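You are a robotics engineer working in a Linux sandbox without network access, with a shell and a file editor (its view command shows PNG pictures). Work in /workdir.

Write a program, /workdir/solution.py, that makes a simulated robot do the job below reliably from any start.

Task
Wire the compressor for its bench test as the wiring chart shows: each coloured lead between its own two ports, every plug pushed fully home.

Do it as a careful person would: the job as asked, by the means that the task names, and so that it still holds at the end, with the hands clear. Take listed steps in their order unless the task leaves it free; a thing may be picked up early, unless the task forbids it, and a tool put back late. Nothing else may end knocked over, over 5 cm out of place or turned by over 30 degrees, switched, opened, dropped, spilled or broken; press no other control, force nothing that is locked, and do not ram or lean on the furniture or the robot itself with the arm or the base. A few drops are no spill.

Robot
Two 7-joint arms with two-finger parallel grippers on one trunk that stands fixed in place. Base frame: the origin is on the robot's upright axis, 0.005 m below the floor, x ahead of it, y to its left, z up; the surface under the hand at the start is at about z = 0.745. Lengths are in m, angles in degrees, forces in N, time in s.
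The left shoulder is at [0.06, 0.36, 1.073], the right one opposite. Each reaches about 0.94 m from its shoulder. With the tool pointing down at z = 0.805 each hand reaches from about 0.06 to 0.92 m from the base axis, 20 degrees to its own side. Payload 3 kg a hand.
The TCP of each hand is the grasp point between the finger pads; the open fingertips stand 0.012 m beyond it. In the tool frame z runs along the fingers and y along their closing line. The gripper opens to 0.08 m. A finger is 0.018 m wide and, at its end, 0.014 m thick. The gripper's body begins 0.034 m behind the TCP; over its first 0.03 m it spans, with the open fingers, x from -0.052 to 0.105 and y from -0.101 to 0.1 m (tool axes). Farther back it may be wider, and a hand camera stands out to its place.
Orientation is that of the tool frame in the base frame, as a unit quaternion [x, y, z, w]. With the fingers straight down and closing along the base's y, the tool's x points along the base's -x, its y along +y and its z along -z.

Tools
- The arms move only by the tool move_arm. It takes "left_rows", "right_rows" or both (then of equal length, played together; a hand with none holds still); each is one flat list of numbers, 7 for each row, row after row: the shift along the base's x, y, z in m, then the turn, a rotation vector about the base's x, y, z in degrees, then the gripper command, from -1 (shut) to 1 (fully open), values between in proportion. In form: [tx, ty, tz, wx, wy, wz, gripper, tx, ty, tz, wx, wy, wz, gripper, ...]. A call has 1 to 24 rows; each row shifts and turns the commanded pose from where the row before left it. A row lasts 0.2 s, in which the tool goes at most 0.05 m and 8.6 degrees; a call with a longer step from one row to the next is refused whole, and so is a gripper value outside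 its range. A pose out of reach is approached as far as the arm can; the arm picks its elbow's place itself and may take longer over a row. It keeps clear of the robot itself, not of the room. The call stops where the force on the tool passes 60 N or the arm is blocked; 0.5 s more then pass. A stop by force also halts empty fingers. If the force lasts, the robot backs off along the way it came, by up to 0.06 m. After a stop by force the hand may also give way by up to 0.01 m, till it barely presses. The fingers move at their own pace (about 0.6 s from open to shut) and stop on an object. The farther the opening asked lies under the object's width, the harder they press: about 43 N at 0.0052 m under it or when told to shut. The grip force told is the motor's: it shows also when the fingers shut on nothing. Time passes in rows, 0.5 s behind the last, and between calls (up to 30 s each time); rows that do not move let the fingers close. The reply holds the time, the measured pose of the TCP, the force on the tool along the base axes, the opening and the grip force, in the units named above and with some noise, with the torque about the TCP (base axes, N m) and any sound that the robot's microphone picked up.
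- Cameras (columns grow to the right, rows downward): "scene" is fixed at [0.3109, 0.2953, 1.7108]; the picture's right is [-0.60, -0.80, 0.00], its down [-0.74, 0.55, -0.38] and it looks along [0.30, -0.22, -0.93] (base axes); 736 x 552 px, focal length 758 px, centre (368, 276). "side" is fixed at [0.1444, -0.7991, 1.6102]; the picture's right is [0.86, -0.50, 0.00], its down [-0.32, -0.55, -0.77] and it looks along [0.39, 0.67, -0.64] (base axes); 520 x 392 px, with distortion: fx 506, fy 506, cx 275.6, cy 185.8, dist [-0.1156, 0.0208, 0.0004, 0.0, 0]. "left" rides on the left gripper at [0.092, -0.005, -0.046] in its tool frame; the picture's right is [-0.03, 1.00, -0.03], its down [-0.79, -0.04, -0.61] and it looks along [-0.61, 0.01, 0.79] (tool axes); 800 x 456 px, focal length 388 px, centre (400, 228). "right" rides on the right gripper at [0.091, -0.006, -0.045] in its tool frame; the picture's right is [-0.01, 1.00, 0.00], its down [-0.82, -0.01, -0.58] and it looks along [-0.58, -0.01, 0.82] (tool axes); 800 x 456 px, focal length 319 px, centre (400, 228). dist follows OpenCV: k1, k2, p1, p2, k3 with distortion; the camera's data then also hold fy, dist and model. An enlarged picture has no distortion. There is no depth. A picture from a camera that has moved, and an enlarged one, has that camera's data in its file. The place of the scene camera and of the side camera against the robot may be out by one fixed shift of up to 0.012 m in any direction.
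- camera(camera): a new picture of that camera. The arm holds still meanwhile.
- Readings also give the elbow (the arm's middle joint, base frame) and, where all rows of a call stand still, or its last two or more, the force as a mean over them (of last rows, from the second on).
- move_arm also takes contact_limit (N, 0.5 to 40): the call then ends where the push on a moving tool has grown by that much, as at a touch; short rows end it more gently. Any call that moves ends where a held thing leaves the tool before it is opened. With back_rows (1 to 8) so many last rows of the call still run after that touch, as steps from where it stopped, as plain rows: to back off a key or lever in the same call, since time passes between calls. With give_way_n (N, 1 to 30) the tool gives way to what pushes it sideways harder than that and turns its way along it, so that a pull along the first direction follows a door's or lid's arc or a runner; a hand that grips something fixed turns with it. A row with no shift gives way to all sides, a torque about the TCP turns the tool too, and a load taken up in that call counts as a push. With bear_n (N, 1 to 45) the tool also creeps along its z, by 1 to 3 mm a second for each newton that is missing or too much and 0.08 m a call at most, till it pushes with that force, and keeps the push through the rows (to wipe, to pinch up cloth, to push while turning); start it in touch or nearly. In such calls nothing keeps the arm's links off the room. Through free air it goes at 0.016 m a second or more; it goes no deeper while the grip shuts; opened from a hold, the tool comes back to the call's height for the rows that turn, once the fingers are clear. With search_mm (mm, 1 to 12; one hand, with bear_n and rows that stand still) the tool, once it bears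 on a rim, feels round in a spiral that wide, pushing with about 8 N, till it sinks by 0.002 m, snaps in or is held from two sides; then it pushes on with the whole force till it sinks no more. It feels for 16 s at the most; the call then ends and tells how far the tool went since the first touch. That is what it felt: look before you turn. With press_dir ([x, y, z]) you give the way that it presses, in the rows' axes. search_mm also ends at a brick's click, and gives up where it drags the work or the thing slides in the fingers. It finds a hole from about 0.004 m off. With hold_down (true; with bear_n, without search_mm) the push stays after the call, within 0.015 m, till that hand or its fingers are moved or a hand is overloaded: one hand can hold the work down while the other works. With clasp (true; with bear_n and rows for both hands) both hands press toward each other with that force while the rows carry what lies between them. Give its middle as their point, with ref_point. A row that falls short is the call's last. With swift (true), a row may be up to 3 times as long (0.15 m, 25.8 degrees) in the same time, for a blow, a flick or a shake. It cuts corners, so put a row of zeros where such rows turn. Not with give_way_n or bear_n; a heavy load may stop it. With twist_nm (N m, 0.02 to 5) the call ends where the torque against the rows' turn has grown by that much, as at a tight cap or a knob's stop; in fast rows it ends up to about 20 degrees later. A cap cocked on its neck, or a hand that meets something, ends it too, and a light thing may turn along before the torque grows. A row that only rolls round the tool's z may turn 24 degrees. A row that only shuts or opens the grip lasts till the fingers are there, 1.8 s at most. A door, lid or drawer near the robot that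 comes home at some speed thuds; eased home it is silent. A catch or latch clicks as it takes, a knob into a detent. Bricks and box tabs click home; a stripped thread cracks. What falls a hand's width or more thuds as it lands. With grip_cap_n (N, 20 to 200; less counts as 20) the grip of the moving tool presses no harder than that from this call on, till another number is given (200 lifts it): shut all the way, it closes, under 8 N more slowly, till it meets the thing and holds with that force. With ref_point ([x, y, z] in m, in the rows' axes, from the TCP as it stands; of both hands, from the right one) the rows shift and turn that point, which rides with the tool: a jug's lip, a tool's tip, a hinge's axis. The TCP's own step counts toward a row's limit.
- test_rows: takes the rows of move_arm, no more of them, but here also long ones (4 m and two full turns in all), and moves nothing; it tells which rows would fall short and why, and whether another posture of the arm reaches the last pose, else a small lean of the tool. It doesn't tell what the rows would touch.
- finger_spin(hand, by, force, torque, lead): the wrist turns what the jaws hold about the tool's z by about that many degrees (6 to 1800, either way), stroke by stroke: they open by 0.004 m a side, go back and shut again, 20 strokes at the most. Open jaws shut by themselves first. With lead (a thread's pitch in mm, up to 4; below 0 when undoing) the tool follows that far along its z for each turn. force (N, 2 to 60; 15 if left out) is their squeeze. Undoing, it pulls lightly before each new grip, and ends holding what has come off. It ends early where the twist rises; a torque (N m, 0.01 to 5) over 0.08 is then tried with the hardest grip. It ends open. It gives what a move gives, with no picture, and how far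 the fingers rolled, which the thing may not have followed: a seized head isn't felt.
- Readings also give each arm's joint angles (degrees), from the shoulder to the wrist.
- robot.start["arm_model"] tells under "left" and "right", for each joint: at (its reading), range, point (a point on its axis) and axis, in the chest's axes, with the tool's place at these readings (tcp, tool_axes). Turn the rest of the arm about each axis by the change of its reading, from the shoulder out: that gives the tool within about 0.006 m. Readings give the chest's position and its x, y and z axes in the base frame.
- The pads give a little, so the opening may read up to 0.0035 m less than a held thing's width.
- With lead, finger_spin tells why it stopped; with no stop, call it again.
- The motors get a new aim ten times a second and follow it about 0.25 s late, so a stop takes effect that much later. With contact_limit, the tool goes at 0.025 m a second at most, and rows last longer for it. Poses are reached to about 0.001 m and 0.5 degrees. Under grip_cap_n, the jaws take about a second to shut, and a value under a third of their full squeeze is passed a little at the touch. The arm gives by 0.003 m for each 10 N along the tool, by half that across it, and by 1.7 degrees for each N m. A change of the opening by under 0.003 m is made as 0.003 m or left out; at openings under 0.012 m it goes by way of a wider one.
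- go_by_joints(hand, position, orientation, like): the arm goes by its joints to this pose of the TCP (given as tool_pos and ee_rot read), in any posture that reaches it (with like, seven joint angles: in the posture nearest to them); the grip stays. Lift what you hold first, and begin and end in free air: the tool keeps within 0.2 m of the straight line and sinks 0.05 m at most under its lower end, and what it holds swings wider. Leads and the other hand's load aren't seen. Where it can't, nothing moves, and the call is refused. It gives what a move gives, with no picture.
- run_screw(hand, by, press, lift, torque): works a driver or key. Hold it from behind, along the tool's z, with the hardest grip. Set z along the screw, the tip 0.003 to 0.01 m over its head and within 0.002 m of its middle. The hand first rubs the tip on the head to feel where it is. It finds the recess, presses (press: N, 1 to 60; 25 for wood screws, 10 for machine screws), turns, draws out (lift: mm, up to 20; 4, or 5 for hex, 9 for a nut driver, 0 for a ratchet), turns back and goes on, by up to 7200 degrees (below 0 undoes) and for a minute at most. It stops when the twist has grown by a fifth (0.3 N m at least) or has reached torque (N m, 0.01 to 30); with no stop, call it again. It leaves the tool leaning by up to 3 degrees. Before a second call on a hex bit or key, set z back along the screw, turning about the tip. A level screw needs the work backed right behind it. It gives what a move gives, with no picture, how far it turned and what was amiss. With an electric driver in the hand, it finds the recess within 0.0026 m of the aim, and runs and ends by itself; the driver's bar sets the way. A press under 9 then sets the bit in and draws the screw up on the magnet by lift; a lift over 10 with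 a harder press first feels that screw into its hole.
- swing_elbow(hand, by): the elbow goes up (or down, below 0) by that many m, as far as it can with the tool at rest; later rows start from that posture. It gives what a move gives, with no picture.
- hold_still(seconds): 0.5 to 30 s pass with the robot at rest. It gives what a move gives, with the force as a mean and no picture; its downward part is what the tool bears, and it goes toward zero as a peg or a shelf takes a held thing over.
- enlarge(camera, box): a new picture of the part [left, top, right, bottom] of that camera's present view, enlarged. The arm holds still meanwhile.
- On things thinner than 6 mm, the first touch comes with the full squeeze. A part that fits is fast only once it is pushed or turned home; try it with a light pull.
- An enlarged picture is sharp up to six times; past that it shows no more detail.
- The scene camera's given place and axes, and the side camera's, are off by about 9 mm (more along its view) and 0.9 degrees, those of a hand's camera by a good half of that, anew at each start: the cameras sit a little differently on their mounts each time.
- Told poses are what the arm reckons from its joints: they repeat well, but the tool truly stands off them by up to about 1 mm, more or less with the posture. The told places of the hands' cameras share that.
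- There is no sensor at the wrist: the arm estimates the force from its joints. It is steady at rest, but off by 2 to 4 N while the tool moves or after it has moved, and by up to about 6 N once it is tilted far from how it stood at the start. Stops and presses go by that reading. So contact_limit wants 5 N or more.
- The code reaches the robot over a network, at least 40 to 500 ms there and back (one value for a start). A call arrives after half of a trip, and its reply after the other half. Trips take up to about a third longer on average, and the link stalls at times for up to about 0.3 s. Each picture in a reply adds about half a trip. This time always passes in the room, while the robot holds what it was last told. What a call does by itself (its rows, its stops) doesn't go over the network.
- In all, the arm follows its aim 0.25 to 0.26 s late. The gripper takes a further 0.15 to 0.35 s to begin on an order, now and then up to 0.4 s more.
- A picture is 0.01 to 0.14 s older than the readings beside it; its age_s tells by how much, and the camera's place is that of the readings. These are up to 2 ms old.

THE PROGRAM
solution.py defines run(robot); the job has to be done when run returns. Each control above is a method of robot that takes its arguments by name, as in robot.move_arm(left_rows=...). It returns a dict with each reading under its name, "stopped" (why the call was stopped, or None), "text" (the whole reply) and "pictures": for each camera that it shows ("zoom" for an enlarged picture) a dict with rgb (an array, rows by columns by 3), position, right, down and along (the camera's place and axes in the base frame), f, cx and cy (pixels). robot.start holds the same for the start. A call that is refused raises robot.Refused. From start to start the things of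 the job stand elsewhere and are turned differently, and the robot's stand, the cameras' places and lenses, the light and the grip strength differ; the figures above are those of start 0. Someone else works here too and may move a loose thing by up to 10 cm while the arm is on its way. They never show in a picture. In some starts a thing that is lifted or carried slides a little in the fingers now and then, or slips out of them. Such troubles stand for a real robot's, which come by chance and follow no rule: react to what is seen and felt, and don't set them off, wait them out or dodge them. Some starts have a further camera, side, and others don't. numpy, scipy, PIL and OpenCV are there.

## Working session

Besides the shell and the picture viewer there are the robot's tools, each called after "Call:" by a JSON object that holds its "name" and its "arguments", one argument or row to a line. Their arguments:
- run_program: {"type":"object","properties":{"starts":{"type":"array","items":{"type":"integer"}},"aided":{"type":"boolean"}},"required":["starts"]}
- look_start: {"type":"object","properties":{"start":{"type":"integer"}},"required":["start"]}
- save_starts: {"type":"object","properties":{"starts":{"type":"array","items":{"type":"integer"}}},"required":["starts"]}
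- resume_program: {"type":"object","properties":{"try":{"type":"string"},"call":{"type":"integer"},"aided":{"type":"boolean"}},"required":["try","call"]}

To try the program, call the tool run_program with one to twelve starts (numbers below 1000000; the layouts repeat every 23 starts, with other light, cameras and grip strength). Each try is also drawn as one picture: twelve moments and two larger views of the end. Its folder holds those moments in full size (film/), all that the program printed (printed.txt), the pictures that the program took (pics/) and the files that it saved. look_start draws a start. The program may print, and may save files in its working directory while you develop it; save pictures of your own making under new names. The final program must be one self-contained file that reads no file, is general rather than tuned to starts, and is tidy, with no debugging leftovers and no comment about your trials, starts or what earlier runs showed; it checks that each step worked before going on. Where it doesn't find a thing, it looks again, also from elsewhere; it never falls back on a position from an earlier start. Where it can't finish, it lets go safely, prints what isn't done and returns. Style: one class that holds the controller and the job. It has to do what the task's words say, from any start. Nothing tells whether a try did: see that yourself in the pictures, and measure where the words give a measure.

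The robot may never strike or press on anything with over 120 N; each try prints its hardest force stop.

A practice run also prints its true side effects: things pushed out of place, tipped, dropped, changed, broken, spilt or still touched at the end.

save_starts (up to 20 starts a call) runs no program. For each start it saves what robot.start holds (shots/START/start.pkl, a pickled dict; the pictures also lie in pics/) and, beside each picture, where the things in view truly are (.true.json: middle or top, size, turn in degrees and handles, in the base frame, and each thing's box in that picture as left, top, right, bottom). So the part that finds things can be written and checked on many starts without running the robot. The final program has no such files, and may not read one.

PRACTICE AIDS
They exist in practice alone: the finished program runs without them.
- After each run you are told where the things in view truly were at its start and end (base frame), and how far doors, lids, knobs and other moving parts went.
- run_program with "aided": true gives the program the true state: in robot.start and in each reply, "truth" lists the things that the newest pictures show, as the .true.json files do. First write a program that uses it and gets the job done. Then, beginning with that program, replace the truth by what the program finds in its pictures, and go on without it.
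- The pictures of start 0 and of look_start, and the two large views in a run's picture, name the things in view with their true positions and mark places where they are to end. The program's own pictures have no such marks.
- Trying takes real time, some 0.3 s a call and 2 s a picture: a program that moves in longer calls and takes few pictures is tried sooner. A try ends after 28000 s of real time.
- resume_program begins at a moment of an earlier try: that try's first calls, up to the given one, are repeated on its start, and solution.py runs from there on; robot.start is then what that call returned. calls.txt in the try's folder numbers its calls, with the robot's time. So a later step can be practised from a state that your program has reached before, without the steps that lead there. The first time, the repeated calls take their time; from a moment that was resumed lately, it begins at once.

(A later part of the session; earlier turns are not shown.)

View /workdir/v/a.png

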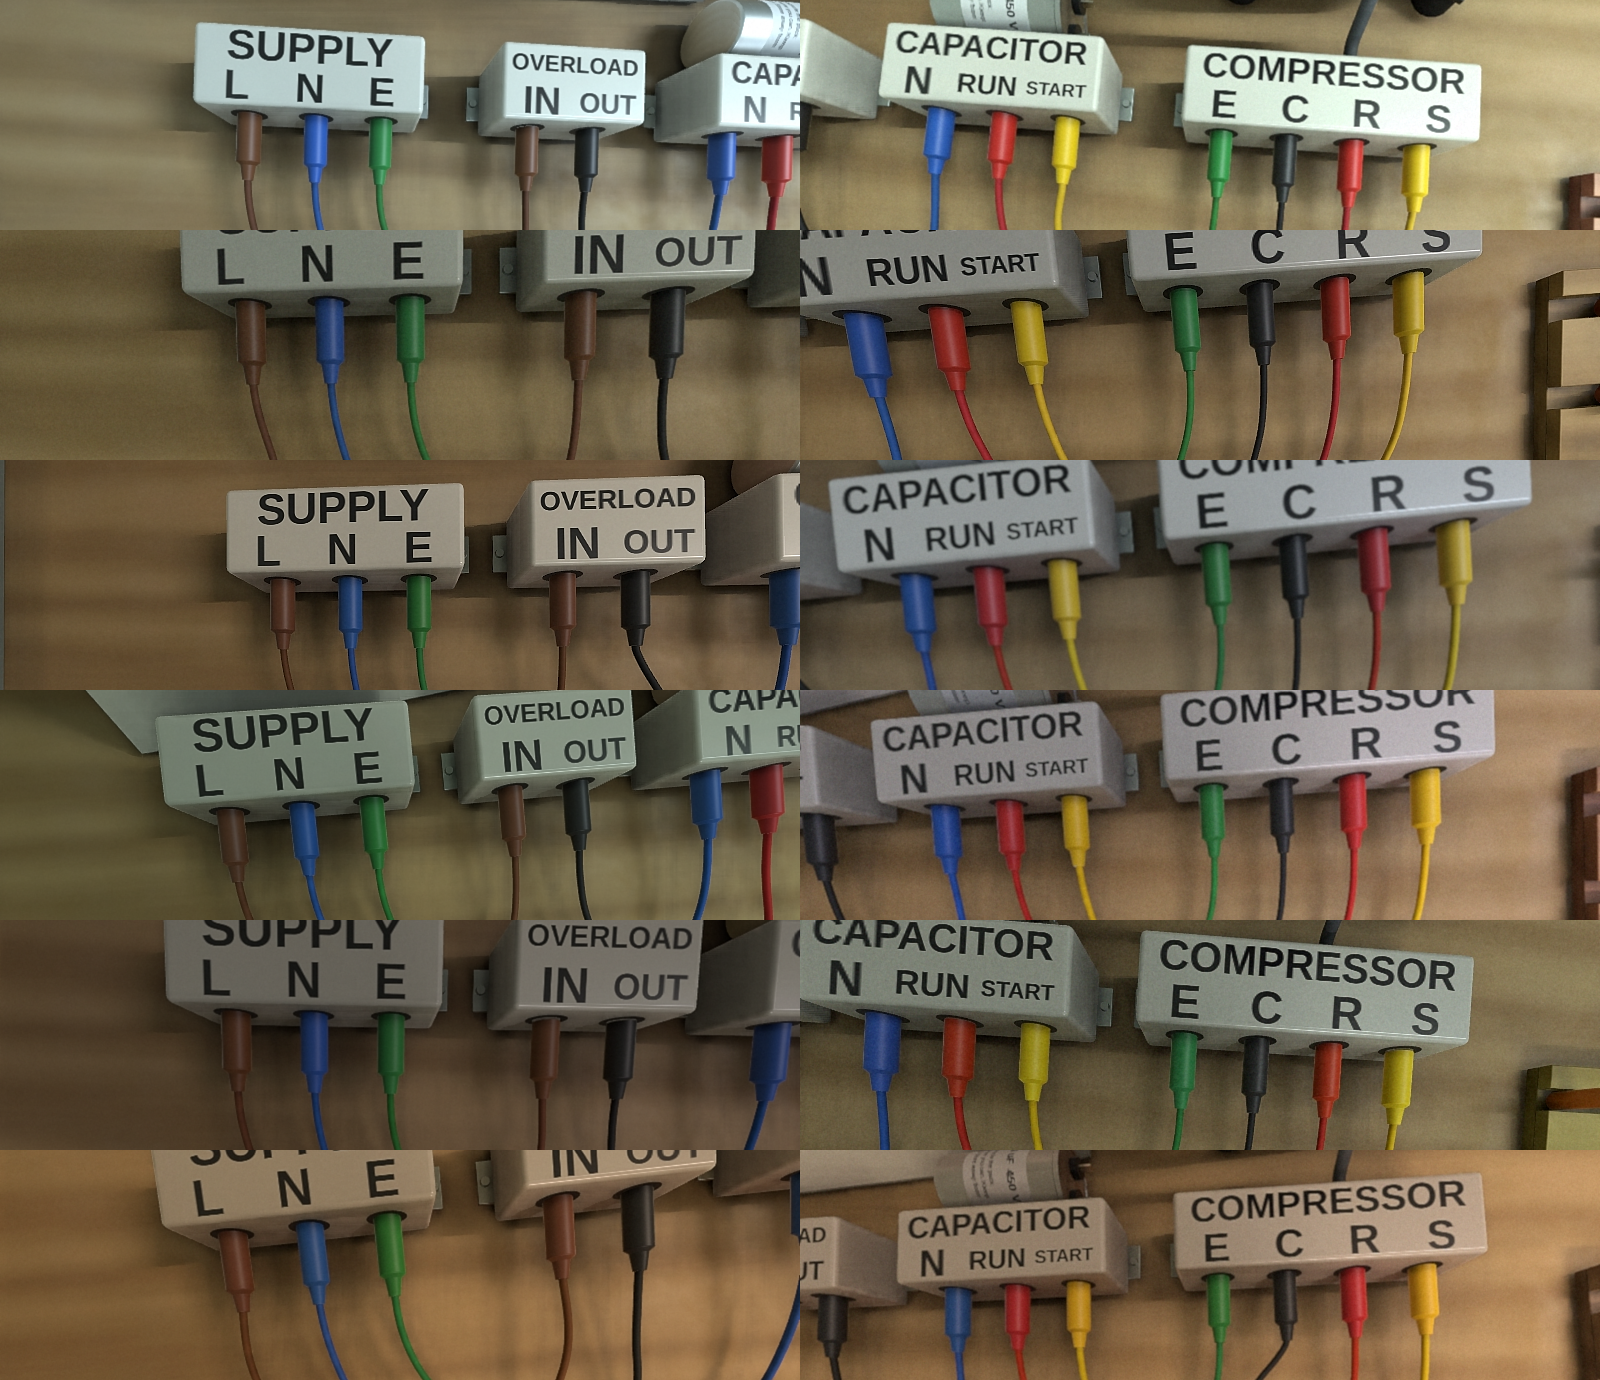

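View /workdir/v/b.png

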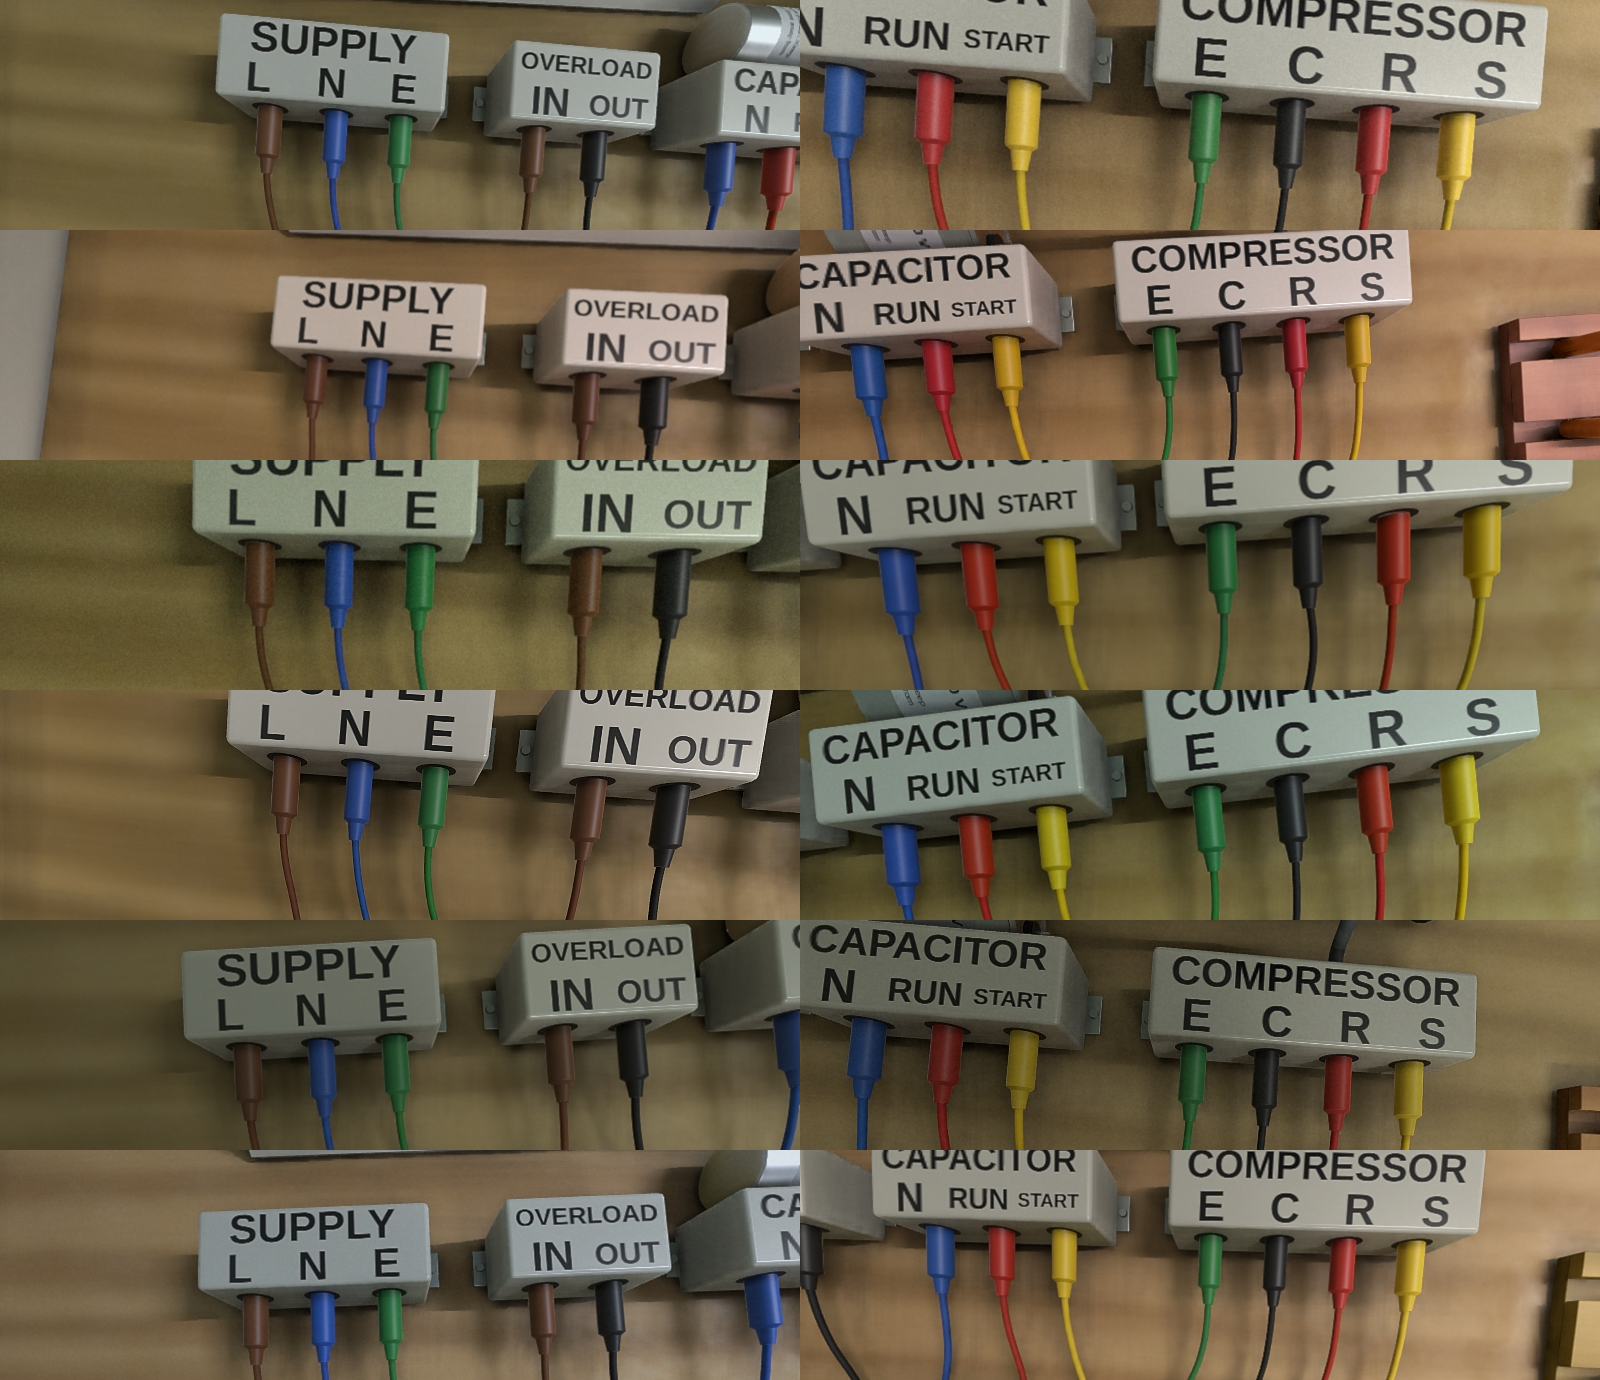

